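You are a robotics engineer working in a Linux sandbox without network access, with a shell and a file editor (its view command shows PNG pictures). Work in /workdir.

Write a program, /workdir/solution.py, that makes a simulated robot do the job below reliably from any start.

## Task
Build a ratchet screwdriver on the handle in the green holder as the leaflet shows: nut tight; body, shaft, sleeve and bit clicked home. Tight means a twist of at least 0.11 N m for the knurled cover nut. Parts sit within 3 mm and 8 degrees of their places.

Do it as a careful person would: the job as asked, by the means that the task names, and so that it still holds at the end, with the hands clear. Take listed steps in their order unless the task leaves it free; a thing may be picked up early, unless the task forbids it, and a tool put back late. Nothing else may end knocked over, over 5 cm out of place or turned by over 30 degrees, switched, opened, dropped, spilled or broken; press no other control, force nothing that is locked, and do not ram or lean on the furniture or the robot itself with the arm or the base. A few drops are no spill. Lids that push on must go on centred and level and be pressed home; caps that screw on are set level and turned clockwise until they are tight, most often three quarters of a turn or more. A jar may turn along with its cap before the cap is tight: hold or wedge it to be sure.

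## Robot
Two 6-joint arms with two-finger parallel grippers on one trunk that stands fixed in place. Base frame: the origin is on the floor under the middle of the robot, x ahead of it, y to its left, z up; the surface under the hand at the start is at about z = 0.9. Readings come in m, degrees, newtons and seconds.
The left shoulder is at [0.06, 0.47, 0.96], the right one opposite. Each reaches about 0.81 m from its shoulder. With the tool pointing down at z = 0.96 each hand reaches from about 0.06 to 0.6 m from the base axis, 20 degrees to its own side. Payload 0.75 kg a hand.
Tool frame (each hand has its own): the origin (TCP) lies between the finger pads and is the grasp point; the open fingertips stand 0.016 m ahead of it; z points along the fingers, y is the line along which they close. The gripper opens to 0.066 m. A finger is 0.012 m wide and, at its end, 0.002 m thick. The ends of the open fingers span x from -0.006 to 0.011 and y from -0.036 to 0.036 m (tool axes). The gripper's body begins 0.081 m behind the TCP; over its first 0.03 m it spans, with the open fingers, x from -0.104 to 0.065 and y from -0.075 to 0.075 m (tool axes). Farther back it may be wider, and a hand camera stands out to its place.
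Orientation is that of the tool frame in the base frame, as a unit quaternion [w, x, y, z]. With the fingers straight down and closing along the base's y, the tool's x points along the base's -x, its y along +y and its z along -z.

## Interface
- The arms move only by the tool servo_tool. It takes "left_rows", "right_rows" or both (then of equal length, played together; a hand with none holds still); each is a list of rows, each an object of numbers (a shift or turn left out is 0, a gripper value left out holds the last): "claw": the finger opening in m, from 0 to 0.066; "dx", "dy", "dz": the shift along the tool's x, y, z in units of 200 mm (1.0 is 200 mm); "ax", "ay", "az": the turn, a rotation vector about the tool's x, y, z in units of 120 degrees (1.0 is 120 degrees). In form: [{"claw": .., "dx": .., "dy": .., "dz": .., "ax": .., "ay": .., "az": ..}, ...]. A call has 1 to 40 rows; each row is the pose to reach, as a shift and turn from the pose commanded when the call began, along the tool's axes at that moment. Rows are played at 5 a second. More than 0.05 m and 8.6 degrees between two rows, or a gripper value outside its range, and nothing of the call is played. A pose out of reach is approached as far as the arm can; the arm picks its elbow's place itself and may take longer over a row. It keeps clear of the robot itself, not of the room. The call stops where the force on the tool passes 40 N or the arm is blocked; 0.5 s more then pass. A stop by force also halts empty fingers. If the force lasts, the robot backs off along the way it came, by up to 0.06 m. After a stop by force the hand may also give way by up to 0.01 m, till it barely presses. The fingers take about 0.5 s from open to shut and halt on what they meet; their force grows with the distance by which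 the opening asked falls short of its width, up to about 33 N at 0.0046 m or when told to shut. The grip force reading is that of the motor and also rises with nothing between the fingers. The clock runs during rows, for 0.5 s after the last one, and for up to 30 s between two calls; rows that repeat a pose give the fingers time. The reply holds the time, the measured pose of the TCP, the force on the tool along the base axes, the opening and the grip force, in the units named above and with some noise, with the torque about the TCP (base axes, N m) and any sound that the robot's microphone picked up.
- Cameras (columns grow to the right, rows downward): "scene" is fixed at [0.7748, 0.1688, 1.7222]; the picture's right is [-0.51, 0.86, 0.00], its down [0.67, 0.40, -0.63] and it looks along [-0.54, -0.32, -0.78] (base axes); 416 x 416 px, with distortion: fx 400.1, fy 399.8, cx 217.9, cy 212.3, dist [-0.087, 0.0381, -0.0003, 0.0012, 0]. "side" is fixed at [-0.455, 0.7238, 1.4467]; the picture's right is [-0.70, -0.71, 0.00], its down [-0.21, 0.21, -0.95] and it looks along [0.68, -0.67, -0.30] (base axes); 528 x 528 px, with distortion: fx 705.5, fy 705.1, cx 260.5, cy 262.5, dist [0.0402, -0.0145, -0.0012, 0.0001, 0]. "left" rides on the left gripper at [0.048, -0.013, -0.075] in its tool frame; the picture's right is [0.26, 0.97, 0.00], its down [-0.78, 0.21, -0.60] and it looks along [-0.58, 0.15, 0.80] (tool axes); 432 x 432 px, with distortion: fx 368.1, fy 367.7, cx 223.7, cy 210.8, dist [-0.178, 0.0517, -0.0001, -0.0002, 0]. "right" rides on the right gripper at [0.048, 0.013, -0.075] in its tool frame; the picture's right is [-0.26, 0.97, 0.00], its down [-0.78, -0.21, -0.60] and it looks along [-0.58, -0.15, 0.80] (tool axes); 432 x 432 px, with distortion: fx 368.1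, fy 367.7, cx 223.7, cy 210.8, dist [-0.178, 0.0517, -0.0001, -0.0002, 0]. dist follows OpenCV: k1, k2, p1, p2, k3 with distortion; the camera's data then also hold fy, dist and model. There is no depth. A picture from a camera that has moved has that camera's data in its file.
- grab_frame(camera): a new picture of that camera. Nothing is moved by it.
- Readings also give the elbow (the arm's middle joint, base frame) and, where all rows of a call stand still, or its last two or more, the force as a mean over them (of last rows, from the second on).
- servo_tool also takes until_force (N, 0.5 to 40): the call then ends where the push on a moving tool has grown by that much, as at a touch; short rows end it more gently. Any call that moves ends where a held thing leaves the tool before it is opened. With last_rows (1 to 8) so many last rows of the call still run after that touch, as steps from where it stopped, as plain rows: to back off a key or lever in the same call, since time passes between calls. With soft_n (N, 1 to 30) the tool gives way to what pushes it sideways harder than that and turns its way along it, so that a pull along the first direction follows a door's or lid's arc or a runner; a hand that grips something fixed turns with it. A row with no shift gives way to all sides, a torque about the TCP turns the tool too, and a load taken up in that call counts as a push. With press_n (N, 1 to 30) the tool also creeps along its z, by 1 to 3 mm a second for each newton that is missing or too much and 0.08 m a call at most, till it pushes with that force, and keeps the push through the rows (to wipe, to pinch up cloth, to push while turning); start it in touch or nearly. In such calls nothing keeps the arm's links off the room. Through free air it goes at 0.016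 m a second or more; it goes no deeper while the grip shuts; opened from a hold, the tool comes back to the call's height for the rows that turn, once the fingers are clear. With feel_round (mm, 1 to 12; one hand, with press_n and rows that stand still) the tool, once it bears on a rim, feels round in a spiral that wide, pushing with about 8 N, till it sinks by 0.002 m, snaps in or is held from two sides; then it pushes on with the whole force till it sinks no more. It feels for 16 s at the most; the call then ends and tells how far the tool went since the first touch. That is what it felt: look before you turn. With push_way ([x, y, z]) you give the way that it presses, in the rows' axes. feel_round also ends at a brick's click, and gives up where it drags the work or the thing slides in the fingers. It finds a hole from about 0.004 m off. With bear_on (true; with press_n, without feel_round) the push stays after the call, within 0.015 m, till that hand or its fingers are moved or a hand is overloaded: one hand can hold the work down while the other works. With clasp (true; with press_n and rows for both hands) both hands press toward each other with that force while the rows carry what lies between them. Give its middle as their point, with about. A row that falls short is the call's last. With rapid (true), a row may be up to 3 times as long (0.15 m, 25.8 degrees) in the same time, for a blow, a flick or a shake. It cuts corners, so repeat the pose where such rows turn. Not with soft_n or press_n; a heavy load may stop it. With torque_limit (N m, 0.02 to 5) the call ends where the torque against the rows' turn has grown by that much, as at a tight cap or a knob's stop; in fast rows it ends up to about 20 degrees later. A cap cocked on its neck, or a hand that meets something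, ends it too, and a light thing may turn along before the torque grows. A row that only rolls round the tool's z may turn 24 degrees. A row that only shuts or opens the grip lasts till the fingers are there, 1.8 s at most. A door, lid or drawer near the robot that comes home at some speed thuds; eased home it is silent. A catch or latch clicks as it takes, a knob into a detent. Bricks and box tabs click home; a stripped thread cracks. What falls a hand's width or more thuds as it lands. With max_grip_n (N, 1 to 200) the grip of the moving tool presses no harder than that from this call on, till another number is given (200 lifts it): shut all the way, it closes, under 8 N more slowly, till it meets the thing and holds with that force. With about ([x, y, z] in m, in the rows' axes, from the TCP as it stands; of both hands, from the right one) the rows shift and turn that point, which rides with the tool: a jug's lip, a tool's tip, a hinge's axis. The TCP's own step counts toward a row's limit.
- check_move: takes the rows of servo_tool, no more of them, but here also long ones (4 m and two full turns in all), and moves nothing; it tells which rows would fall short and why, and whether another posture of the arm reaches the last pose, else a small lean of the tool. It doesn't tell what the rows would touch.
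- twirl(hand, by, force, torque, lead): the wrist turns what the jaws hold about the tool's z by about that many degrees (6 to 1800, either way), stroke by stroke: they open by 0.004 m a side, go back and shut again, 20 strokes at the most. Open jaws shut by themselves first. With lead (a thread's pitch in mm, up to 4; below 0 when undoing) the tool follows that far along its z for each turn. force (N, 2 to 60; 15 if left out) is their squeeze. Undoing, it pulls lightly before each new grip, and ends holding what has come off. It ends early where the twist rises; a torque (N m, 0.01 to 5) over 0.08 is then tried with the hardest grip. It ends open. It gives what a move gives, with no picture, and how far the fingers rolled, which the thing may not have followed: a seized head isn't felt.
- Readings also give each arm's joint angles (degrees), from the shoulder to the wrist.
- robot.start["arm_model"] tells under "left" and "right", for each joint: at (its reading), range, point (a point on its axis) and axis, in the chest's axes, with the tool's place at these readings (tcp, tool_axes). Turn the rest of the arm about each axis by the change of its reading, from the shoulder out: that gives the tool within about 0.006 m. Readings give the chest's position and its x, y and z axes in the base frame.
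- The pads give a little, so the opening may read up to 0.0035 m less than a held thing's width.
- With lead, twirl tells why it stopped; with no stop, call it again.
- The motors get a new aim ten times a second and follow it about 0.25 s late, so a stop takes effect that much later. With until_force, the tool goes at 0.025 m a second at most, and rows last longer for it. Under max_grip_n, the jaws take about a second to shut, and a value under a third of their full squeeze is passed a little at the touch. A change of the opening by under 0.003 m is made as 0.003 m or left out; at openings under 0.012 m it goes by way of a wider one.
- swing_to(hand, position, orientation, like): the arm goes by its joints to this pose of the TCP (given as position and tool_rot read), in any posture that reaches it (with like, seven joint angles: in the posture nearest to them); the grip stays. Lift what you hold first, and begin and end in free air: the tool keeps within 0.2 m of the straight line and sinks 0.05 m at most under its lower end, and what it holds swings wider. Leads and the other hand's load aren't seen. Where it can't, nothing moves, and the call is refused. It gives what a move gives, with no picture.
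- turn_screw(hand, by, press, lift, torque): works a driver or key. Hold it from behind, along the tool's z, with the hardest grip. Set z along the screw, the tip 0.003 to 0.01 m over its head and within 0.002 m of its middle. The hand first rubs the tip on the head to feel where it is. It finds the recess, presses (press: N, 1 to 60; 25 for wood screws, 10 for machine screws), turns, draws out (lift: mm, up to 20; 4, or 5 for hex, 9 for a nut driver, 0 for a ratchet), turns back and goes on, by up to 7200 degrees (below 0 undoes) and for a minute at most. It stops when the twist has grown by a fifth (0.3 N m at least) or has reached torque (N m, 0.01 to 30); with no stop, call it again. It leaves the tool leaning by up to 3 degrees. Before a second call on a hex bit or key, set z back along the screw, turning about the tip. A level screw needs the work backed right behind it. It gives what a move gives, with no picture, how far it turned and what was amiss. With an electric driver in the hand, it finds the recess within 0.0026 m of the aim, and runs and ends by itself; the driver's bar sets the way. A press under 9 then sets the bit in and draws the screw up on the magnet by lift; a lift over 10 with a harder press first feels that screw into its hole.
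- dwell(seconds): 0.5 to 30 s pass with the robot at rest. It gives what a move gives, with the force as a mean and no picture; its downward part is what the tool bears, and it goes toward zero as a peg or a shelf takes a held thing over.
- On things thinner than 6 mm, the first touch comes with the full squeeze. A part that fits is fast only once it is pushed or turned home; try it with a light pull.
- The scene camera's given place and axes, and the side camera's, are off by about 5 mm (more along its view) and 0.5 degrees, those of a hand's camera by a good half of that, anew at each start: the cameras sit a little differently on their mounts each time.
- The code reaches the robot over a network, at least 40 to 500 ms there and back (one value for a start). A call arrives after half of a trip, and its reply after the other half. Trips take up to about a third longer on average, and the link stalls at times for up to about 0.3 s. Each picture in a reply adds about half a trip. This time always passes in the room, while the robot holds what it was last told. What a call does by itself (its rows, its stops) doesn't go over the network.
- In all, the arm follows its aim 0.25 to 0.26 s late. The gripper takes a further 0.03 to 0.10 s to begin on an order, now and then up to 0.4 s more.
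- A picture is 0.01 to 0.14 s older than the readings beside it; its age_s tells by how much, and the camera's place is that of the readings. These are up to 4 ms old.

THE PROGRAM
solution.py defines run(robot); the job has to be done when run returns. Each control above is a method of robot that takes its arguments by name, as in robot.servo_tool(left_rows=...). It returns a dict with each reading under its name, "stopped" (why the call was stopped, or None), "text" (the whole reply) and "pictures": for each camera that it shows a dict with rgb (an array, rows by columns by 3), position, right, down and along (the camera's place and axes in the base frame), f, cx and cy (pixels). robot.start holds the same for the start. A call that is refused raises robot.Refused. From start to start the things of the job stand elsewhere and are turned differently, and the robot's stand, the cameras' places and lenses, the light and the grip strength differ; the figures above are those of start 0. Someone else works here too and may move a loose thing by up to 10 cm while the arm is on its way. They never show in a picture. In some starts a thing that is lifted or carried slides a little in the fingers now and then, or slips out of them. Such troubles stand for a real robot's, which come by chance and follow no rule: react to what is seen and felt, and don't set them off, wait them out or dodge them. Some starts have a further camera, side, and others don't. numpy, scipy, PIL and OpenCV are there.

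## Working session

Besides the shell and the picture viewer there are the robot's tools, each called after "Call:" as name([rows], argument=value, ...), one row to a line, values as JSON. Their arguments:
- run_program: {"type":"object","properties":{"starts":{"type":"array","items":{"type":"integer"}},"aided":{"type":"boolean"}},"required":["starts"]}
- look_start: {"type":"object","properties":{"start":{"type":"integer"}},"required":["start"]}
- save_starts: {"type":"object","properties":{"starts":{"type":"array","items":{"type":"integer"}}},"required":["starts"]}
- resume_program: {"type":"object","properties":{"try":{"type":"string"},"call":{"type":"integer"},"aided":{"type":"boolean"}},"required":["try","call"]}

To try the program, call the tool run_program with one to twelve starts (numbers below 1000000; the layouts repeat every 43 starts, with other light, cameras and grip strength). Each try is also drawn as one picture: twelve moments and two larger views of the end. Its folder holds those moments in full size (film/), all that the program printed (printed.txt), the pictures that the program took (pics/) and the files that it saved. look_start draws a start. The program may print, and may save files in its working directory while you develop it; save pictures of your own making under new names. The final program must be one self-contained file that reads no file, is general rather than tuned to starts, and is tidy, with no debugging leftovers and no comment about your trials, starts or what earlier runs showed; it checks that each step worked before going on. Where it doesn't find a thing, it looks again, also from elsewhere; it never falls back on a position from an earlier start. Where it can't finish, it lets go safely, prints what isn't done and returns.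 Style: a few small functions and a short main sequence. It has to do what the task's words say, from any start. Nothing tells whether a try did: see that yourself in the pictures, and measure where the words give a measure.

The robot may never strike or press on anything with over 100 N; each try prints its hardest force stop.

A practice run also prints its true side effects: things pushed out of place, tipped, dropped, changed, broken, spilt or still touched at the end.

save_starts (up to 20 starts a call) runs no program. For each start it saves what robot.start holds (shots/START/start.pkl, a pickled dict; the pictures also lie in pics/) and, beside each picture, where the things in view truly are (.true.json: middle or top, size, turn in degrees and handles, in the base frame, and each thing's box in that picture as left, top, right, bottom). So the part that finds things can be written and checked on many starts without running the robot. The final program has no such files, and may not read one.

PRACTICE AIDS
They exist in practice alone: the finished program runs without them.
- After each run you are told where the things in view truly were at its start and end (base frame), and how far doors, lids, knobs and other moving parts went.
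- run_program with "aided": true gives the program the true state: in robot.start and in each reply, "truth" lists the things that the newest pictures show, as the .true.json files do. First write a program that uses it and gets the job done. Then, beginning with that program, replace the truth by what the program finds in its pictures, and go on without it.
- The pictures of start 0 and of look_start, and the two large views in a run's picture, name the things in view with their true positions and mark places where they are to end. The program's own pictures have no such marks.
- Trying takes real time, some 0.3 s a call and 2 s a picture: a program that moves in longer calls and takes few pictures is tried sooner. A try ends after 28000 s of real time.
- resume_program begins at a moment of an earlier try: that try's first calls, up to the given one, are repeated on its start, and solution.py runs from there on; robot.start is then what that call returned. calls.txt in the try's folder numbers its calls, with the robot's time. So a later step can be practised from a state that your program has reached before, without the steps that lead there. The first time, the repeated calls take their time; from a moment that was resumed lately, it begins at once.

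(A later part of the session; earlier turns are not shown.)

```bash
cd /workdir; python3 - <<'E'
import json,glob,pickle,numpy as np
for s in range(40):
    T={}
    for f in glob.glob(f'/workdir/shots/{s}/pics/*.true.json'):
        for t in json.load(open(f))['things']:
            T[t['name']]=t
    d=pickle.load(open(f'/workdir/shots/{s}/start.pkl','rb'))
    def g(n):
        t=T.get(n)
        return f"{t['centre'][0]:.3f},{t['centre'][1]:+.3f},{t['centre'][2]:.3f} y{t['yaw']:+4.0f} t{t['tilt']}" if t else '-'*30
    print(f'{s:2d}',len(d['pictures']),'H',g('bare screwdriver handle'),'B',g('beige parts board'),'bit',g('new cross-head bit'),'L',g('screwdriver leaflet'))
names=set()
for f in glob.glob(f'/workdir/shots/*/pics/*.true.json'):
    for t in json.load(open(f))['things']: names.add((t['name'],tuple(t['size']),t['tilt']))
for n in sorted(names): print(n)
E
```

```text
 0 4 H ------------------------------ B 0.395,+0.092,0.912 y -90 t0 bit 0.426,-0.101,0.903 y +69 t90 L ------------------------------
 1 4 H 0.423,-0.220,0.962 y -90 t0 B 0.426,+0.050,0.912 y -74 t0 bit 0.395,-0.152,0.903 y +97 t90 L 0.640,-0.250,1.033 y -90 t0
 2 4 H 0.423,-0.320,0.962 y -90 t0 B 0.430,-0.035,0.912 y -83 t0 bit 0.484,-0.278,0.903 y+162 t90 L ------------------------------
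 3 4 H 0.373,-0.170,0.962 y -90 t0 B 0.362,+0.095,0.912 y -90 t0 bit 0.356,-0.079,0.903 y -97 t90 L 0.571,-0.199,1.033 y -86 t0
 4 4 H 0.373,-0.220,0.962 y -90 t0 B 0.381,+0.070,0.912 y -81 t0 bit 0.322,-0.124,0.903 y +84 t90 L ------------------------------
 5 4 H ------------------------------ B 0.387,+0.152,0.912 y -92 t0 bit 0.478,-0.034,0.903 y +95 t90 L ------------------------------
 6 4 H 0.423,-0.220,0.962 y -90 t0 B 0.422,+0.068,0.912 y -94 t0 bit 0.514,-0.120,0.903 y  +6 t90 L 0.637,-0.268,1.033 y -90 t0
 7 4 H 0.423,-0.220,0.962 y -90 t0 B 0.453,+0.074,0.912 y -94 t0 bit 0.322,-0.066,0.903 y  +0 t90 L 0.636,-0.298,1.033 y -90 t0
 8 4 H ------------------------------ B 0.446,+0.120,0.912 y -87 t0 bit 0.409,-0.100,0.903 y +61 t90 L ------------------------------
 9 4 H 0.423,-0.220,0.962 y -90 t0 B 0.428,+0.075,0.912 y -97 t0 bit 0.371,-0.192,0.903 y +93 t90 L 0.634,-0.262,1.033 y -91 t0
10 4 H ------------------------------ B 0.408,+0.173,0.912 y -90 t0 bit 0.479,+0.138,0.903 y+179 t90 L ------------------------------
11 4 H 0.423,-0.220,0.962 y -90 t0 B 0.420,+0.052,0.912 y -90 t0 bit 0.466,-0.156,0.903 y+138 t90 L 0.622,-0.247,1.033 y -91 t0
12 4 H 0.423,-0.220,0.962 y -90 t0 B 0.413,+0.075,0.912 y-102 t0 bit 0.346,-0.105,0.903 y-152 t90 L ------------------------------
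13 4 H ------------------------------ B 0.378,+0.115,0.912 y -86 t0 bit 0.273,+0.029,0.903 y +25 t90 L ------------------------------
14 4 H 0.423,-0.220,0.962 y -90 t0 B 0.404,+0.024,0.912 y -97 t0 bit 0.513,-0.087,0.903 y-173 t90 L 0.640,-0.250,1.033 y -90 t0
15 4 H 0.423,-0.220,0.962 y -90 t0 B 0.425,+0.042,0.912 y -80 t0 bit 0.504,-0.166,0.903 y -87 t90 L 0.631,-0.277,1.033 y -89 t0
16 4 H ------------------------------ B 0.423,+0.115,0.912 y -91 t0 bit 0.367,-0.098,0.903 y -14 t90 L ------------------------------
17 4 H ------------------------------ B 0.376,+0.128,0.912 y-100 t0 bit 0.261,-0.003,0.903 y -83 t90 L ------------------------------
18 4 H 0.423,-0.220,0.962 y -90 t0 B 0.439,+0.066,0.912 y -91 t0 bit 0.356,-0.122,0.903 y +75 t90 L 0.594,-0.330,1.033 y -95 t0
19 4 H 0.423,-0.220,0.962 y -90 t0 B 0.413,+0.073,0.912 y -90 t0 bit 0.318,-0.090,0.903 y+108 t90 L 0.573,-0.324,1.033 y -96 t0
20 4 H 0.423,-0.270,0.962 y -90 t0 B 0.444,+0.012,0.912 y -87 t0 bit 0.341,-0.150,0.903 y+124 t90 L ------------------------------
21 4 H 0.373,-0.170,0.962 y -90 t0 B 0.391,+0.090,0.912 y -93 t0 bit 0.279,-0.034,0.903 y +37 t90 L 0.590,-0.200,1.033 y -90 t0
22 4 H 0.423,-0.220,0.962 y -90 t0 B 0.429,+0.053,0.912 y -81 t0 bit 0.350,-0.148,0.903 y-127 t90 L 0.640,-0.250,1.033 y -90 t0
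23 4 H 0.423,-0.220,0.962 y -90 t0 B 0.424,+0.064,0.912 y -89 t0 bit 0.309,-0.054,0.903 y +67 t90 L 0.610,-0.269,1.033 y -89 t0
24 4 H ------------------------------ B ------------------------------ bit 0.478,+0.152,0.903 y +17 t90 L ------------------------------
25 4 H ------------------------------ B 0.493,+0.134,0.912 y -90 t0 bit 0.352,+0.103,0.903 y +88 t90 L ------------------------------
26 4 H ------------------------------ B 0.360,+0.094,0.912 y -78 t0 bit 0.302,-0.143,0.903 y  +6 t90 L ------------------------------
27 4 H 0.373,-0.170,0.962 y -90 t0 B 0.347,+0.091,0.912 y -97 t0 bit 0.459,-0.078,0.903 y +97 t90 L 0.590,-0.200,1.033 y -90 t0
28 4 H ------------------------------ B 0.390,+0.092,0.912 y -97 t0 bit 0.313,-0.085,0.903 y -20 t90 L ------------------------------
29 4 H ------------------------------ B ------------------------------ bit 0.366,-0.014,0.903 y -99 t90 L ------------------------------
30 4 H 0.423,-0.270,0.962 y -90 t0 B 0.435,+0.001,0.912 y-100 t0 bit 0.314,-0.057,0.903 y+152 t90 L ------------------------------
31 4 H 0.423,-0.220,0.962 y -90 t0 B 0.387,+0.037,0.912 y -86 t0 bit 0.509,-0.104,0.903 y-157 t90 L 0.640,-0.250,1.033 y -90 t0
32 4 H ------------------------------ B 0.392,+0.124,0.912 y -94 t0 bit 0.451,-0.039,0.903 y -41 t90 L ------------------------------
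33 4 H ------------------------------ B ------------------------------ bit 0.381,-0.011,0.903 y -86 t90 L ------------------------------
34 4 H ------------------------------ B 0.396,+0.137,0.912 y -44 t0 bit 0.404,-0.030,0.903 y+150 t90 L ------------------------------
35 4 H ------------------------------ B 0.386,+0.093,0.912 y -83 t0 bit 0.437,-0.097,0.903 y-175 t90 L ------------------------------
36 4 H ------------------------------ B 0.394,+0.098,0.912 y -85 t0 bit 0.288,-0.014,0.903 y-172 t90 L ------------------------------
37 4 H ------------------------------ B 0.440,+0.151,0.912 y -96 t0 bit ------------------------------ L ------------------------------
38 4 H ------------------------------ B 0.368,+0.068,0.912 y -86 t0 bit 0.306,-0.075,0.903 y-128 t90 L ------------------------------
39 4 H ------------------------------ B 0.370,+0.166,0.912 y -90 t0 bit 0.464,+0.073,0.903 y -50 t90 L ------------------------------Traceback (most recent call last):
  File "<stdin>", line 14, in <module>
KeyError: 'size'
```

```bash
cd /workdir; python3 - <<'E'
import json,glob,pickle,numpy as np
names={}
for f in glob.glob(f'/workdir/shots/*/pics/*.true.json'):
    for t in json.load(open(f))['things']:
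        names.setdefault((t['name'],tuple(t.get('size',())),t.get('tilt')),t)
for n in sorted(names,key=str): print(n, names[n] if not n[1] else '')
import cv2
for name,rng in (('b',range(12,24)),('c',range(24,36))):
    ims=[cv2.resize(cv2.imread(f'shots/{s}/pics/000_scene.png'),(480,480)) for s in rng]
    cv2.imwrite(f'v/scenes_{name}.png',np.vstack([np.hstack(ims[i:i+4]) for i in range(0,12,4)]))
for s in range(40):
    d=pickle.load(open(f'/workdir/shots/{s}/start.pkl','rb'))
    p=d['pictures']
    print(s,d['left_position'],d['right_position'],p['scene']['position'],p['scene']['f'],p['scene']['rgb'].shape,p['side']['position'],p['side']['f'],p['left']['f'],p['left']['rgb'].shape, d['arm_model']['left']['point'][1])
E
```

```text
('bare screwdriver handle', (0.034, 0.034, 0.107), 0) 
('beige parts board', (0.28, 0.124, 0.025), 0) 
('bit holder sleeve', (0.015, 0.015, 0.03), 0) 
('deep nineteen millimetre socket', (0.026, 0.026, 0.077), 0) 
('deep twenty-four millimetre socket', (0.032, 0.032, 0.077), 0) 
('fluted selector collar', (0.039, 0.039, 0.013), 0) 
('knurled cover nut', (0.039, 0.039, 0.018), 0) 
('new cross-head bit', (0.007, 0.006, 0.025), 90) 
('ratchet body', (0.035, 0.035, 0.044), 0) 
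('ratchet gear', (0.014, 0.014, 0.031), 0) 
('rod magnet', (0.006, 0.006, 0.014), 0) 
('screwdriver leaflet', (0.42, 0.193, 0.265), 0) 
('screwdriver shaft', (0.011, 0.011, 0.074), 0) 
('short nineteen millimetre socket', (0.026, 0.026, 0.038), 0) 
('short ten millimetre socket', (0.022, 0.022, 0.038), 0) 
('short twelve millimetre socket', (0.022, 0.022, 0.038), 0) 
('short twenty-two millimetre socket', (0.03, 0.03, 0.038), 0) 
('small bronze bush', (0.014, 0.014, 0.012), 0) 
('steel pawl', (0.005, 0.008, 0.027), 0) 
('yellow rag', (), None) {'name': 'yellow rag', 'centre': [0.58, 0.382, 0.903], 'corners': [[0.754, 0.41, 0.901], [0.558, 0.56, 0.903], [0.403, 0.353, 0.902], [0.595, 0.211, 0.904]], 'top_z': 0.92, 'own_corners': [[0.403, 0.353, 0.902], [0.595, 0.211, 0.904], [0.754, 0.41, 0.901], [0.558, 0.56, 0.903]], 'lies_open': 0.95, 'box': [-10, 329, 89, 410]}
0 [0.2536, 0.1412, 1.1665] [0.3003, -0.4707, 1.1588] [0.7748 0.1688 1.7222] 400.1 (416, 416, 3) [-0.455   0.7238  1.4467] 705.5 368.1 (432, 432, 3) [0.06, 0.47, 0.0]
1 [0.2739, 0.0976, 1.1656] [0.2704, -0.1057, 1.1657] [0.1116 0.5766 1.5389] 465.0 (416, 416, 3) [ 0.055  -0.8401  1.4212] 545.7 368.1 (432, 432, 3) [0.06, 0.47, 0.0]
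2 [0.3005, 0.4699, 1.1668] [0.2545, -0.14, 1.1665] [-0.0465  0.6784  1.7165] 474.2 (416, 416, 3) [-0.1111 -1.1835  1.5981] 705.5 368.1 (432, 432, 3) [0.06, 0.47, 0.0]
3 [0.288, 0.207, 1.1673] [0.2759, -0.0907, 1.1657] [-0.1307  0.3957  1.6577] 520.1 (416, 416, 3) [0.9326 0.4237 1.2538] 705.5 368.1 (432, 432, 3) [0.06, 0.47, 0.0]
4 [0.3032, 0.1847, 1.1668] [0.3004, -0.4698, 1.1581] [ 0.7735 -0.0895  1.8014] 356.1 (416, 416, 3) [-0.1536 -1.1746  1.5258] 705.5 368.1 (432, 432, 3) [0.06, 0.47, 0.0]
5 [0.2952, 0.1968, 1.1667] [0.3008, -0.4699, 1.1583] [-0.0877 -0.5089  1.7654] 413.9 (416, 416, 3) [0.1088 0.7201 1.3575] 695.1 368.1 (432, 432, 3) [0.06, 0.47, 0.0]
6 [0.2676, 0.112, 1.1662] [0.2774, -0.0855, 1.1652] [ 0.0218 -1.0933  1.7084] 525.3 (416, 416, 3) [0.7269 0.5801 1.3888] 526.4 368.1 (432, 432, 3) [0.06, 0.47, 0.0]
7 [0.3024, 0.1855, 1.1663] [0.2761, -0.0897, 1.1657] [ 1.003  -0.2089  1.6485] 357.7 (416, 416, 3) [ 0.1101 -0.9276  1.2422] 705.5 368.1 (432, 432, 3) [0.06, 0.47, 0.0]
8 [0.2553, 0.137, 1.1665] [0.3006, -0.4702, 1.1584] [ 0.0719 -0.521   1.7962] 412.5 (416, 416, 3) [0.0769 0.6796 1.2258] 705.5 368.1 (432, 432, 3) [0.06, 0.47, 0.0]
9 [0.2729, 0.0994, 1.1657] [0.2656, -0.1168, 1.1665] [0.9372 0.2908 1.5474] 363.1 (416, 416, 3) [-0.0556 -1.1957  1.3625] 705.5 368.1 (432, 432, 3) [0.06, 0.47, 0.0]
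10 [0.2735, 0.2254, 1.1671] [0.3007, -0.4708, 1.1582] [0.664  0.4639 1.7036] 366.7 (416, 416, 3) [0.0343 0.7412 1.2587] 705.5 368.1 (432, 432, 3) [0.06, 0.47, 0.0]
11 [0.2737, 0.0973, 1.1656] [0.2569, -0.1349, 1.1666] [0.653  0.265  1.7635] 375.7 (416, 416, 3) [ 0.0389 -1.2076  1.3975] 705.5 368.1 (432, 432, 3) [0.06, 0.47, 0.0]
12 [0.3059, 0.1796, 1.1883] [0.2649, -0.119, 1.1659] [ 0.1598 -0.8831  1.5146] 450.9 (416, 416, 3) [-0.2079  0.4909  1.3646] 661.1 368.1 (432, 432, 3) [0.06, 0.47, 0.0]
13 [0.2967, 0.1941, 1.1668] [0.3004, -0.4699, 1.1582] [-0.1961 -0.8397  1.9354] 525.3 (416, 416, 3) [-0.3182  0.4437  1.3176] 607.4 368.1 (432, 432, 3) [0.06, 0.47, 0.0]
14 [0.2596, 0.1307, 1.1664] [0.2553, -0.1372, 1.166] [ 1.0525 -0.5045  1.9566] 525.3 (416, 416, 3) [ 0.1623 -0.8866  1.3795] 673.3 368.1 (432, 432, 3) [0.06, 0.47, 0.0]
15 [0.2568, 0.1361, 1.1661] [0.2606, -0.1271, 1.1661] [ 0.1913 -0.8459  1.5277] 454.4 (416, 416, 3) [-0.1721  0.5108  1.3252] 699.9 368.1 (432, 432, 3) [0.06, 0.47, 0.0]
16 [0.2594, 0.131, 1.1664] [0.3006, -0.4698, 1.1584] [-0.1198 -0.7732  2.0075] 521.1 (416, 416, 3) [-0.2137  0.511   1.2701] 602.9 368.1 (432, 432, 3) [0.06, 0.47, 0.0]
17 [0.2717, 0.2281, 1.1672] [0.3003, -0.4702, 1.1584] [-0.1209  0.4376  1.6252] 445.2 (416, 416, 3) [0.484  0.7158 1.2369] 601.8 368.1 (432, 432, 3) [0.06, 0.47, 0.0]
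18 [0.2581, 0.133, 1.1665] [0.2647, -0.1185, 1.1663] [0.5498 0.3755 1.7472] 414.2 (416, 416, 3) [ 0.0685 -0.9079  1.3305] 705.5 368.1 (432, 432, 3) [0.06, 0.47, 0.0]
19 [0.298, 0.1928, 1.1894] [0.2716, -0.1027, 1.166] [-0.3865 -0.6983  1.896 ] 494.1 (416, 416, 3) [-0.1694  0.5405  1.3165] 694.7 368.1 (432, 432, 3) [0.06, 0.47, 0.0]
20 [0.2756, 0.0914, 1.1654] [0.2594, -0.1297, 1.1664] [ 0.0692 -0.6815  1.7453] 411.2 (416, 416, 3) [-0.4144  0.6936  1.3861] 705.5 368.1 (432, 432, 3) [0.06, 0.47, 0.0]
21 [0.3062, 0.1791, 1.1662] [0.2736, -0.0971, 1.1665] [ 0.0609 -0.7292  1.5318] 437.3 (416, 416, 3) [-0.2185  0.4928  1.4059] 654.9 368.1 (432, 432, 3) [0.06, 0.47, 0.0]
22 [0.2711, 0.1042, 1.1658] [0.2774, -0.0867, 1.1654] [0.9179 0.3423 1.4998] 374.1 (416, 416, 3) [ 0.0687 -0.8305  1.436 ] 555.6 368.1 (432, 432, 3) [0.06, 0.47, 0.0]
23 [0.255, 0.1377, 1.1668] [0.2755, -0.091, 1.1656] [0.6294 0.5227 2.0582] 525.3 (416, 416, 3) [-0.0949 -1.1893  1.3889] 705.5 368.1 (432, 432, 3) [0.06, 0.47, 0.0]
24 [0.2846, 0.3076, 1.168] [0.3007, -0.4697, 1.1584] [-0.09   -0.5248  1.7685] 447.6 (416, 416, 3) [-0.3269  0.543   1.2323] 604.5 368.1 (432, 432, 3) [0.06, 0.47, 0.0]
25 [0.2827, 0.2138, 1.1666] [0.3004, -0.4703, 1.1587] [ 0.176  -0.5492  1.8011] 462.0 (416, 416, 3) [-0.1829  1.3389  1.4742] 705.5 368.1 (432, 432, 3) [0.06, 0.47, 0.0]
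26 [0.2617, 0.1264, 1.166] [0.3003, -0.4705, 1.1581] [-0.1185  0.3898  1.6433] 450.0 (416, 416, 3) [-0.0818 -0.8327  1.3884] 600.9 368.1 (432, 432, 3) [0.06, 0.47, 0.0]
27 [0.2997, 0.1901, 1.1671] [0.2755, -0.0914, 1.1658] [-0.0932  0.4466  1.6472] 488.2 (416, 416, 3) [-0.545   0.7604  1.2969] 705.5 368.1 (432, 432, 3) [0.06, 0.47, 0.0]
28 [0.2942, 0.1977, 1.1667] [0.3003, -0.47, 1.1581] [-0.0879 -0.8208  1.9869] 525.3 (416, 416, 3) [-0.2558  0.4396  1.363 ] 623.1 368.1 (432, 432, 3) [0.06, 0.47, 0.0]
29 [0.273, 0.2266, 1.1912] [0.3009, -0.4703, 1.1586] [-0.3302 -0.6737  1.9827] 510.2 (416, 416, 3) [-0.0544  0.7295  1.2382] 705.5 368.1 (432, 432, 3) [0.06, 0.47, 0.0]
30 [0.3007, 0.4705, 1.1647] [0.2703, -0.1063, 1.1662] [ 0.1536 -0.644   1.7944] 446.3 (416, 416, 3) [-0.1078 -1.1617  1.5037] 705.5 368.1 (432, 432, 3) [0.06, 0.47, 0.0]
31 [0.265, 0.1195, 1.1661] [0.2783, -0.0847, 1.1662] [ 0.1711 -0.7738  1.6094] 429.7 (416, 416, 3) [0.8261 0.47   1.4184] 493.8 368.1 (432, 432, 3) [0.06, 0.47, 0.0]
32 [0.2807, 0.2169, 1.1666] [0.3005, -0.4698, 1.158] [ 0.0276 -0.5342  1.7934] 422.9 (416, 416, 3) [ 0.0988 -0.9166  1.2989] 699.5 368.1 (432, 432, 3) [0.06, 0.47, 0.0]
33 [0.2894, 0.303, 1.1876] [0.3005, -0.47, 1.158] [ 0.08   -0.633   1.7348] 431.0 (416, 416, 3) [0.5481 0.7618 1.2682] 575.4 368.1 (432, 432, 3) [0.06, 0.47, 0.0]
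34 [0.3134, 0.2775, 1.1667] [0.3006, -0.4698, 1.158] [ 0.5467 -0.8395  2.1347] 525.3 (416, 416, 3) [-0.3701  0.3389  1.3715] 511.4 368.1 (432, 432, 3) [0.06, 0.47, 0.0]
35 [0.2953, 0.1956, 1.1664] [0.3004, -0.4699, 1.1588] [-0.0493  0.4651  1.592 ] 450.8 (416, 416, 3) [-0.2505 -1.1686  1.3071] 705.5 368.1 (432, 432, 3) [0.06, 0.47, 0.0]
36 [0.2946, 0.1974, 1.1657] [0.3006, -0.4702, 1.158] [-0.1379  0.3318  1.6597] 473.7 (416, 416, 3) [0.3948 0.6909 1.2725] 594.8 368.1 (432, 432, 3) [0.06, 0.47, 0.0]
37 [0.2734, 0.2264, 1.167] [0.3007, -0.4701, 1.1582] [ 0.1157 -0.5713  1.7791] 423.5 (416, 416, 3) [-0.0061 -0.8647  1.2277] 592.2 368.1 (432, 432, 3) [0.06, 0.47, 0.0]
38 [0.2566, 0.1349, 1.1665] [0.3007, -0.4701, 1.158] [-0.1707  0.3707  1.5711] 505.6 (416, 416, 3) [-0.2767 -1.1619  1.2756] 705.5 368.1 (432, 432, 3) [0.06, 0.47, 0.0]
39 [0.3066, 0.2851, 1.1676] [0.3006, -0.4705, 1.1585] [ 0.5093 -0.0626  1.9572] 411.2 (416, 416, 3) [-0.3175 -0.5528  1.5452] 442.1 368.1 (432, 432, 3) [0.06, 0.47, 0.0]
```

View /workdir/v/scenes_c.png

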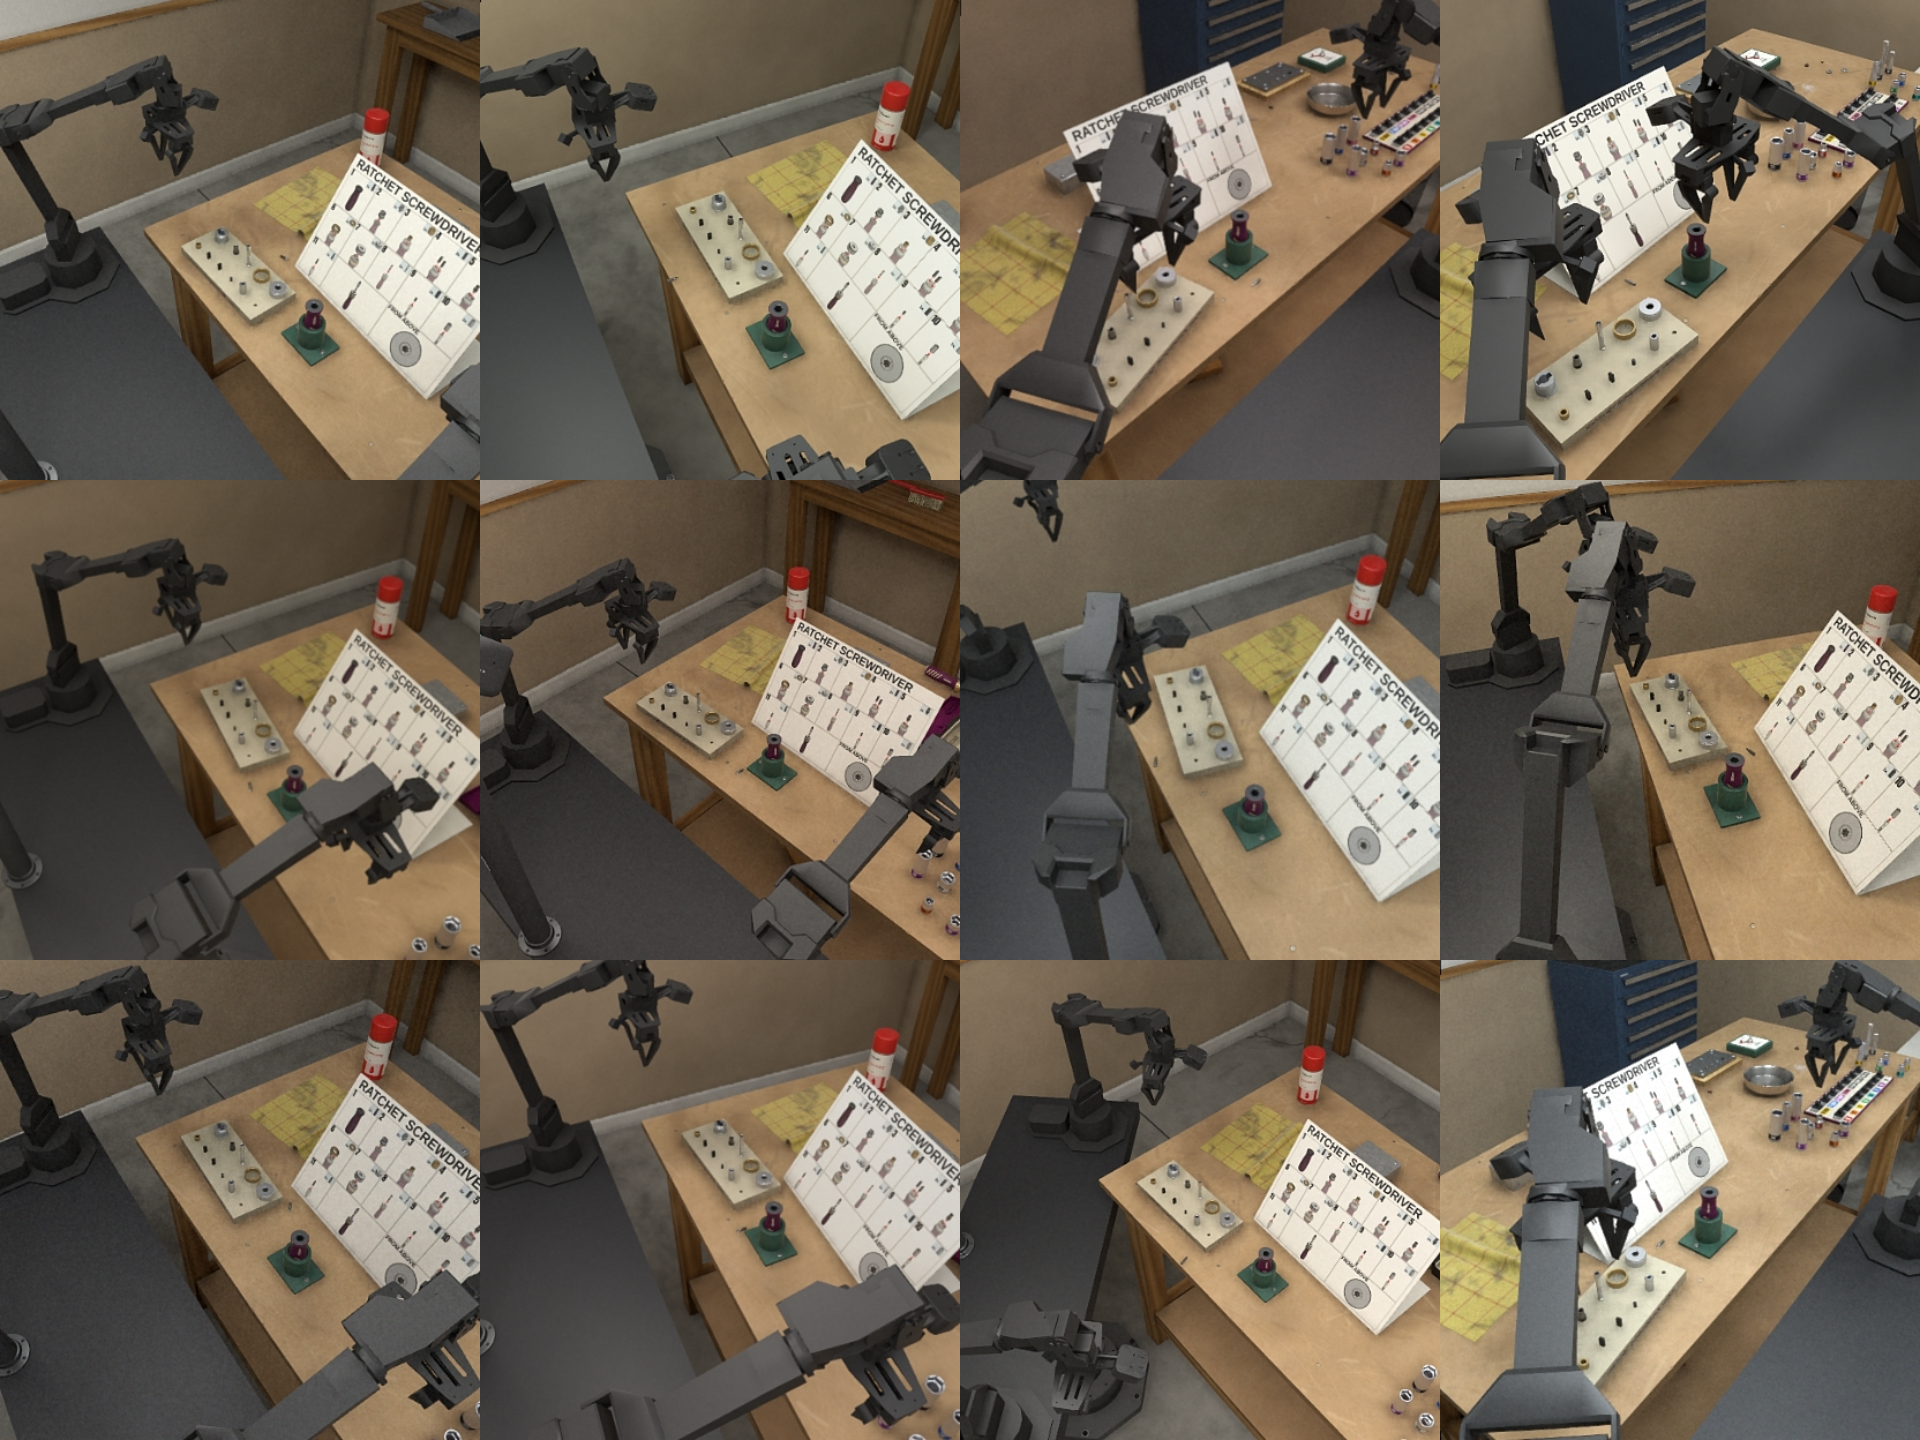

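```bash
mkdir -p /workdir/dev && cd /workdir/dev && cat > lib0.py <<'E'
import pickle, time
import numpy as np, cv2
from scipy.spatial.transform import Rotation as Rot

def quat_to_R(q): return Rot.from_quat([q[1],q[2],q[3],q[0]]).as_matrix()
def R_to_quat(R):
    x,y,z,w=Rot.from_matrix(R).as_quat(); return [float(w),float(x),float(y),float(z)]
def rot(axis,deg): return Rot.from_rotvec(np.radians(deg)*np.asarray(axis,float)/np.linalg.norm(axis)).as_matrix()
DOWN=np.diag([-1.,1,-1])
def toolR(heading,pitch=0,roll=0):
    return rot([0,0,1],heading)@rot([0,1,0],-pitch)@DOWN@rot([0,0,1],roll)
LOG=[]
def keep(tag,r):
    LOG.append((tag,{k:v for k,v in r.items()}))
def dump():
    pickle.dump(LOG,open('log.pkl','wb'))
class Arm:
    def __init__(s,robot,side):
        s.robot,s.side=robot,side; s.last=robot.start
        s.p,s.R=s.read()
    def read(s): return np.array(s.last[s.side+'_position']),quat_to_R(s.last[s.side+'_tool_rot'])
    def rows(s,p,R,step=0.03,deg=7,claw=None,hold=0):
        d=s.R.T@(np.asarray(p)-s.p); w=Rot.from_matrix(s.R.T@R).as_rotvec(degrees=True)
        n=int(max(1,np.ceil(np.linalg.norm(d)/step),np.ceil(np.linalg.norm(w)/deg)))
        out=[]
        for k in list(range(1,n+1))+[n]*hold:
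            row=dict(zip(('dx','dy','dz','ax','ay','az'),map(float,np.r_[d/0.2,w/120]*k/n)))
            if claw is not None: row['claw']=claw
            out.append(row)
        return out
    def go(s,p,R=None,step=0.03,deg=7,claw=None,hold=0,**kw):
        R=s.R if R is None else R
        s.last=s.robot.servo_tool(**{s.side+'_rows':s.rows(p,R,step,deg,claw,hold)},**kw)
        s.p,s.R=np.array(p,float),R
        return s.last
    def err(s):
        p,R=s.read()
        return np.round((p-s.p)*1000,1),np.round(Rot.from_matrix(R@s.R.T).as_rotvec(degrees=True),2)
E
cat > e1.py <<'E'
def run(robot):
    L,Rr=Arm(robot,'left'),Arm(robot,'right')
    print([m for m in dir(robot) if not m.startswith('_')])
    def shot(a,tag):
        t=time.time()
        print(tag,a.err(),a.last['stopped'],list(a.last['pictures']),a.last['clock'])
        if a.side not in a.last['pictures']:
            r=robot.grab_frame(camera=a.side)
        else: r=a.last
        keep(tag,r); return r
    r=Rr.go([0.33,-0.2,1.15],toolR(0,25)); print(r['text']); print({k:v for k,v in r.items() if k not in('text','pictures')})
    r=shot(Rr,'leaf_all'); print(r['text'])
    for z,x in ((1.16,0.50),(1.085,0.455)):
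        for y in (-0.35,-0.27,-0.19,-0.11,-0.04):
            Rr.go([x,y,z],toolR(0,20)); shot(Rr,f'leaf_{y}_{z}')
        Rr.go([x-0.05,-0.3,z],toolR(0,20))
    Rr.go([0.38,-0.17,1.06],toolR(0,0)); shot(Rr,'handle1')
    Rr.go([0.373,-0.17,1.045],toolR(0,-20)); shot(Rr,'handle2')
    Rr.go([0.3,-0.35,1.15],toolR(0,0))
    for (x,y,z) in ((0.392,0.196,0.985),(0.392,0.136,0.985),(0.392,0.086,1.02),(0.392,0.038,1.02),(0.392,-0.02,0.985),(0.332,0.025,0.985),(0.332,0.07,0.975),(0.332,0.115,0.975),(0.332,0.205,0.975)):
        p=L.p.copy(); p[2]=max(p[2],1.03); L.go(p)
        L.go([x,y,p[2]],toolR(-45,0))
        L.go([x,y,z]); shot(L,f'part_{x}_{y}')
    dump()
E
cat lib0.py e1.py > ../solution.py
```

```text
(no output)
```

Call:
run_program(starts=[3], aided=true)

```text
start 3: the program ran to its end; ended at 54 s after 65 calls; force stops 0; side effects: none; picture: runs/003_start3/film.png
truly, at the start (base frame, m): small bronze bush middle [0.332, 0.205, 0.931], turned -90.0 degrees; steel pawl middle [0.332, 0.16, 0.929], turned -90.0 degrees; steel pawl middle [0.332, 0.115, 0.929], turned -90.0 degrees; ratchet gear middle [0.392, 0.136, 0.932], turned -90.0 degrees; fluted selector collar middle [0.392, 0.038, 0.932], turned -90.0 degrees; rod magnet middle [0.332, 0.07, 0.928], turned -90.0 degrees; ratchet body middle [0.392, 0.196, 0.927], turned -90.0 degrees; knurled cover nut middle [0.392, -0.02, 0.934], turned -90.0 degrees; screwdriver shaft middle [0.392, 0.086, 0.95], turned -90.0 degrees; bit holder sleeve middle [0.332, 0.025, 0.94], turned -90.0 degrees; new cross-head bit middle [0.356, -0.079, 0.903], turned -97.0 degrees; bare screwdriver handle middle [0.373, -0.17, 0.962], turned -90.0 degrees; beige parts board middle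 [0.362, 0.095, 0.912], turned -90.0 degrees; screwdriver leaflet middle [0.571, -0.199, 1.033], turned -86.0 degrees
truly, at the end (base frame, m): small bronze bush middle [0.332, 0.205, 0.931], turned -90.0 degrees; steel pawl middle [0.332, 0.16, 0.929], turned -90.0 degrees; steel pawl middle [0.332, 0.115, 0.929], turned -90.0 degrees; ratchet gear middle [0.392, 0.136, 0.932], turned -90.0 degrees; fluted selector collar middle [0.392, 0.038, 0.932], turned -90.0 degrees; rod magnet middle [0.332, 0.07, 0.928], turned -90.0 degrees; ratchet body middle [0.392, 0.196, 0.927], turned -90.0 degrees; knurled cover nut middle [0.392, -0.02, 0.934], turned -90.0 degrees; screwdriver shaft middle [0.392, 0.086, 0.95], turned -90.0 degrees; bit holder sleeve middle [0.332, 0.025, 0.94], turned -90.0 degrees; new cross-head bit middle [0.356, -0.079, 0.903], turned -97.0 degrees; beige parts board middle [0.362, 0.095, 0.912], turned -90.0 degrees; deep nineteen millimetre socket middle [0.374, -0.581, 0.938], turned -99.0 degrees; short twelve millimetre socket middle [0.313, -0.639, 0.919], turned -96.0 degrees; deep twenty-four millimetre socket middle [0.449, -0.581, 0.938], turned -79.0 degrees; short twenty-two millimetre socket middle [0.385, -0.638, 0.919], turned -98.0 degrees
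', 'centre': [0.373, -0.17, 0.962], 'size': [0.034, 0.034, 0.107], 'yaw': -90.0, 'tilt': 0, 'foot_top_z': [0.908, 1.015]}, {'name': 'screwdriver leaflet', 'centre': [0.571, -0.199, 1.033], 'size': [0.42, 0.193, 0.265], 'yaw': -86.0, 'tilt': 0, 'foot_top_z': [0.9, 1.165]}, {'name': 'beige parts board', 'centre': [0.362, 0.095, 0.912], 'size': [0.28, 0.124, 0.025], 'yaw': -90.0, 'tilt': 0, 'foot_top_z': [0.9, 0.925]}, {'name': 'deep nineteen millimetre socket', 'centre': [0.374, -0.581, 0.938], 'size': [0.026, 0.026, 0.077], 'yaw': -99.0, 'tilt': 0, 'foot_top_z': [0.9, 0.977]}]}
leaf_all (array([-1.3,  4.1, -3.2]), array([-0.3 ,  0.99,  0.29])) None [] 1.6
taken
leaf_-0.35_1.16 (array([-2. , -1.6,  0.7]), array([ 0.49, -0.17, -0.15])) None [] 3.9
leaf_-0.27_1.16 (array([-2.1, -2. ,  2.7]), array([0.79, 0.19, 0.14])) None [] 5.2
leaf_-0.19_1.16 (array([-1.6, -4.1,  4.4]), array([0.52, 0.19, 0.33])) None [] 6.5
leaf_-0.11_1.16 (array([ -1.3, -82.5,   4.2]), array([0.66, 0.08, 0.23])) None [] 7.4
leaf_-0.04_1.16 (array([  -2.6, -150.3,    4.1]), array([0.68, 0.08, 0.12])) None [] 8.3
leaf_-0.35_1.085 (array([   0. , -149.1,   -7.8]), array([1.04, 1.24, 0.07])) None [] 12.3
leaf_-0.27_1.085 (array([  -1.2, -149.5,   -7.3]), array([0.92, 1.24, 0.05])) None [] 13.6
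leaf_-0.19_1.085 (array([  -2.3, -151.6,    0.7]), array([0.92, 0.19, 0.05])) None [] 14.9
leaf_-0.11_1.085 (array([  -2. , -150.8,    1.3]), array([0.81, 0.19, 0.03])) None [] 16.2
leaf_-0.04_1.085 (array([  -2.6, -150.7,    2.4]), array([0.79, 0.19, 0.14])) None [] 17.5
handle1 (array([  -2.6, -151.2,    2.4]), array([ 0.57, -0.46, -0.11])) None [] 21.6
handle2 (array([  -2.5, -149.2,    0.7]), array([ 0.66, -0.42, -0.23])) None [] 22.9
part_0.392_0.196 (array([ 1.5, -1.3, -2.4]), array([0.37, 0.59, 0.44])) None [] 29.9
part_0.392_0.136 (array([1.2, 1.3, 8.3]), array([-0.39, -0.34,  0.33])) None [] 32.9
part_0.392_0.086 (array([1.2, 1. , 4.5]), array([-0.19, -0.17,  0.33])) None [] 35.8
part_0.392_0.038 (array([  1.2,   3.6, -20.4]), array([1.85, 1.47, 0.33])) None [] 38.5
part_0.392_-0.02 (array([  1.3,  60. , -19.9]), array([1.85, 1.47, 0.44])) None [] 41.2
part_0.332_0.025 (array([  0.8,  58.8, -10.7]), array([1.22, 0.86, 0.18])) None [] 44.6
part_0.332_0.07 (array([-0.2, 58.1, -0.5]), array([0.04, 0.11, 0.33])) None [] 47.6
part_0.332_0.115 (array([-0.7, 59.7,  3.2]), array([-0.04, -0.11,  0.08])) None [] 50.6
part_0.332_0.205 (array([ 0. , 59. ,  6.8]), array([-0.47, -0.55, -0.03])) None [] 53.9
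```

```bash
cd /workdir; ls runs/003_start3 runs/003_start3/pics | head -70; head -c 3500 runs/003_start3/printed.txt; head -20 runs/003_start3/calls.txt
```

```text
runs/003_start3:
calls.txt
film
film.png
log.pkl
pics
printed.txt
solution.py

runs/003_start3/pics:
000_left.json
000_left.png
000_right.json
000_right.png
000_scene.json
000_scene.png
000_side.json
000_side.png
002_right.json
002_right.png
004_right.json
004_right.png
007_right.json
007_right.png
009_right.json
009_right.png
011_right.json
011_right.png
013_right.json
013_right.png
017_right.json
017_right.png
019_right.json
019_right.png
021_right.json
021_right.png
024_right.json
024_right.png
026_right.json
026_right.png
030_right.json
030_right.png
032_right.json
032_right.png
038_left.json
038_left.png
043_left.json
043_left.png
047_left.json
047_left.png
052_left.json
052_left.png
056_left.json
056_left.png
061_left.json
061_left.png
065_left.json
065_left.png
070_left.json
070_left.png
075_left.json
075_left.png
['Refused', 'start']
clock: 1.6
left_position: [0.288, 0.207, 1.1673]
left_tool_rot: [-0.002, 0.0, 1.0, 0.003]
left_wrist_force: [-1.3, 0.0, -1.2]
left_torque: [-0.09, -0.03, 0.0]
left_gripper_width: 0.066
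left_grip_force: 0.0
left_joint angles: [49.1, 2.1, 0.0, 66.6, -0.1, 111.8, 49.1]
left_elbow: [0.1062, 0.417, 1.2582]
right_position: [0.3287, -0.1959, 1.1468]
right_tool_rot: [0.208, -0.003, 0.978, -0.002]
right_wrist_force: [2.9, 5.2, 3.9]
right_torque: [-0.06, 0.12, -0.03]
right_gripper_width: 0.066
right_grip_force: 0.0
right_joint angles: [55.7, -3.7, 0.0, 81.0, -19.7, 88.9, 53.3]
right_elbow: [0.0831, -0.4369, 1.2631]
right joints allow a turn about the tool's z of: [120.0, -220.0]
chest position: [-0.0001, -0.0002, 0.9599]
chest axes: [[1.0, 0.0, 0.0], [0.0, 1.0, 0.0], [0.0, 0.0, 1.0]]
{'stopped': None, 'clock': 1.6, 'left_position': [0.288, 0.207, 1.1673], 'left_tool_rot': [-0.002, 0.0, 1.0, 0.003], 'left_wrist_force': [-1.3, 0.0, -1.2], 'left_torque': [-0.09, -0.03, 0.0], 'left_gripper_width': 0.066, 'left_grip_force': 0.0, 'left_joint angles': [49.1, 2.1, 0.0, 66.6, -0.1, 111.8, 49.1], 'left_elbow': [0.1062, 0.417, 1.2582], 'right_position': [0.3287, -0.1959, 1.1468], 'right_tool_rot': [0.208, -0.003, 0.978, -0.002], 'right_wrist_force': [2.9, 5.2, 3.9], 'right_torque': [-0.06, 0.12, -0.03], 'right_gripper_width': 0.066, 'right_grip_force': 0.0, 'right_joint angles': [55.7, -3.7, 0.0, 81.0, -19.7, 88.9, 53.3], 'right_elbow': [0.0831, -0.4369, 1.2631], "right joints allow a turn about the tool's z of": [120.0, -220.0], 'chest position': [-0.0001, -0.0002, 0.9599], 'chest axes': [[1.0, 0.0, 0.0], [0.0, 1.0, 0.0], [0.0, 0.0, 1.0]], 'truth': [{'name': 'small bronze bush', 'centre': [0.332, 0.205, 0.931], 'size': [0.014, 0.014, 0.012], 'yaw': -90.0, 'tilt': 0, 'foot_top_z': [0.925, 0.937]}, {'name': 'steel pawl', 'centre': [0.332, 0.16, 0.929], 'size': [0.005, 0.008, 0.027], 'yaw': -90.0, 'tilt': 0, 'foot_top_z': [0.916, 0.943]}, {'name': 'steel pawl', 'centre': [0.332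, 0.115, 0.929], 'size': [0.005, 0.008, 0.027], 'yaw': -90.0, 'tilt': 0, 'foot_top_z': [0.916, 0.943]}, {'name': 'ratchet gear', 'centre': [0.392, 0.136, 0.932], 'size': [0.014, 0.014, 0.031], 'yaw': -90.0, 'tilt': 0, 'foot_top_z': [0.916, 0.947]}, {'name': 'fluted selector collar', 'centre': [0.392, 0.038, 0.932], 'size': [0.039, 0.039, 0.013], 'yaw': -90.0, 'tilt': 0, 'foot_top_z': [0.925, 0.938]}, {'name': 'rod magnet', 'centre': [0.332, 0.07, 0.928], 'size': [0.006, 0.006, 0.014], 'yaw': -90.0, 'tilt': 0, 'foot_top_z': [0.921, 0.935]}, {'name': 'ratchet body', 'centre': [0.392, 0.196, 0.927], 'size': [0.035, 0.035, 0.044], 'yaw': -90.0, 'tilt': 0, 'foot_top_z': [0.905, 0.949]}, {'name': 'knurled cover nut', 'centre': [0.392, -0.02, 0.934], 'size': [0.039, 0.039, 0.018], 'yaw': -90.0, 'tilt': 0, 'foot_top_z': [0.925, 0.943]}, {'name': 'screwdriver shaft', 'centre': [0.392, 0.086, 0.95], 'size': [0.011, 0.011, 0.074], 'yaw': -90.0, 'tilt': 0, 'foot_top_z': [0.913, 0.987]}, {'name': 'bit holder sleeve', 'centre': [0.332, 0.025, 0.94], 'size': [0.015, 0.015, 0.03], 'yaw': -90.0, 'tilt': 0, 'foot_top_z': [0.925, 0.955]}, {'name': 'new cross-head bit', 'centre': [0.356, -0.079, 0.903], 'size': [0.007, 0.006, 0.025], 'yaw': -97.0, 'tilt': 90, 'foot_top_z': [0.9, 0.906]}, {'name': 'bare screwdriver handle', 'centre': [0.373, -0.17, 0.962], 'size': [0.034, 0.034, 0.107], 'yaw': -90.0, 'tilt': 0, 'foot_top_z': [0.908, 1.015]}, {'name': 'screwdriver leaflet', 'centre': [0.1 1.6 s servo_tool
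2 1.6 s grab_frame
3 3.9 s servo_tool
4 3.9 s grab_frame
5 5.2 s servo_tool
6 5.2 s grab_frame
7 6.5 s servo_tool
8 6.6 s grab_frame
9 7.4 s servo_tool
10 7.5 s grab_frame
11 8.3 s servo_tool
12 8.4 s grab_frame
13 11.0 s servo_tool
14 12.3 s servo_tool
15 12.4 s grab_frame
16 13.6 s servo_tool
17 13.7 s grab_frame
18 14.9 s servo_tool
19 15.0 s grab_frame
20 16.2 s servo_tool
```

```bash
cd /workdir; cat > dev/mont.py <<'E'
import sys,cv2,numpy as np
def mont(files,out,cols=3,scale=1.5,crop=None):
    ims=[]
    for f in files:
        im=cv2.imread(f) if isinstance(f,str) else f
        if crop: im=im[crop[1]:crop[3],crop[0]:crop[2]]
        im=cv2.resize(im,None,fx=scale,fy=scale,interpolation=cv2.INTER_CUBIC)
        if isinstance(f,str): cv2.putText(im,f.split('/')[-1][:-4],(3,14),0,0.5,(0,255,255),1)
        ims.append(im)
    h=max(i.shape[0] for i in ims); w=max(i.shape[1] for i in ims)
    ims=[cv2.copyMakeBorder(i,0,h-i.shape[0],0,w-i.shape[1],0) for i in ims]
    while len(ims)%cols: ims.append(np.zeros_like(ims[0]))
    cv2.imwrite(out,np.vstack([np.hstack(ims[i:i+cols]) for i in range(0,len(ims),cols)]))
if __name__=='__main__':
    mont(sys.argv[4:],sys.argv[1],int(sys.argv[2]),float(sys.argv[3]))
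E
python3 dev/mont.py v/m.png 3 1.4 runs/003_start3/pics/0{02,04,07,09,21,26}_right.png; python3 dev/mont.py v/m2.png 3 1.4 runs/003_start3/pics/0{38,43,47,52,56,61,65,70,75}_left.png
```

```text
(no output)
```

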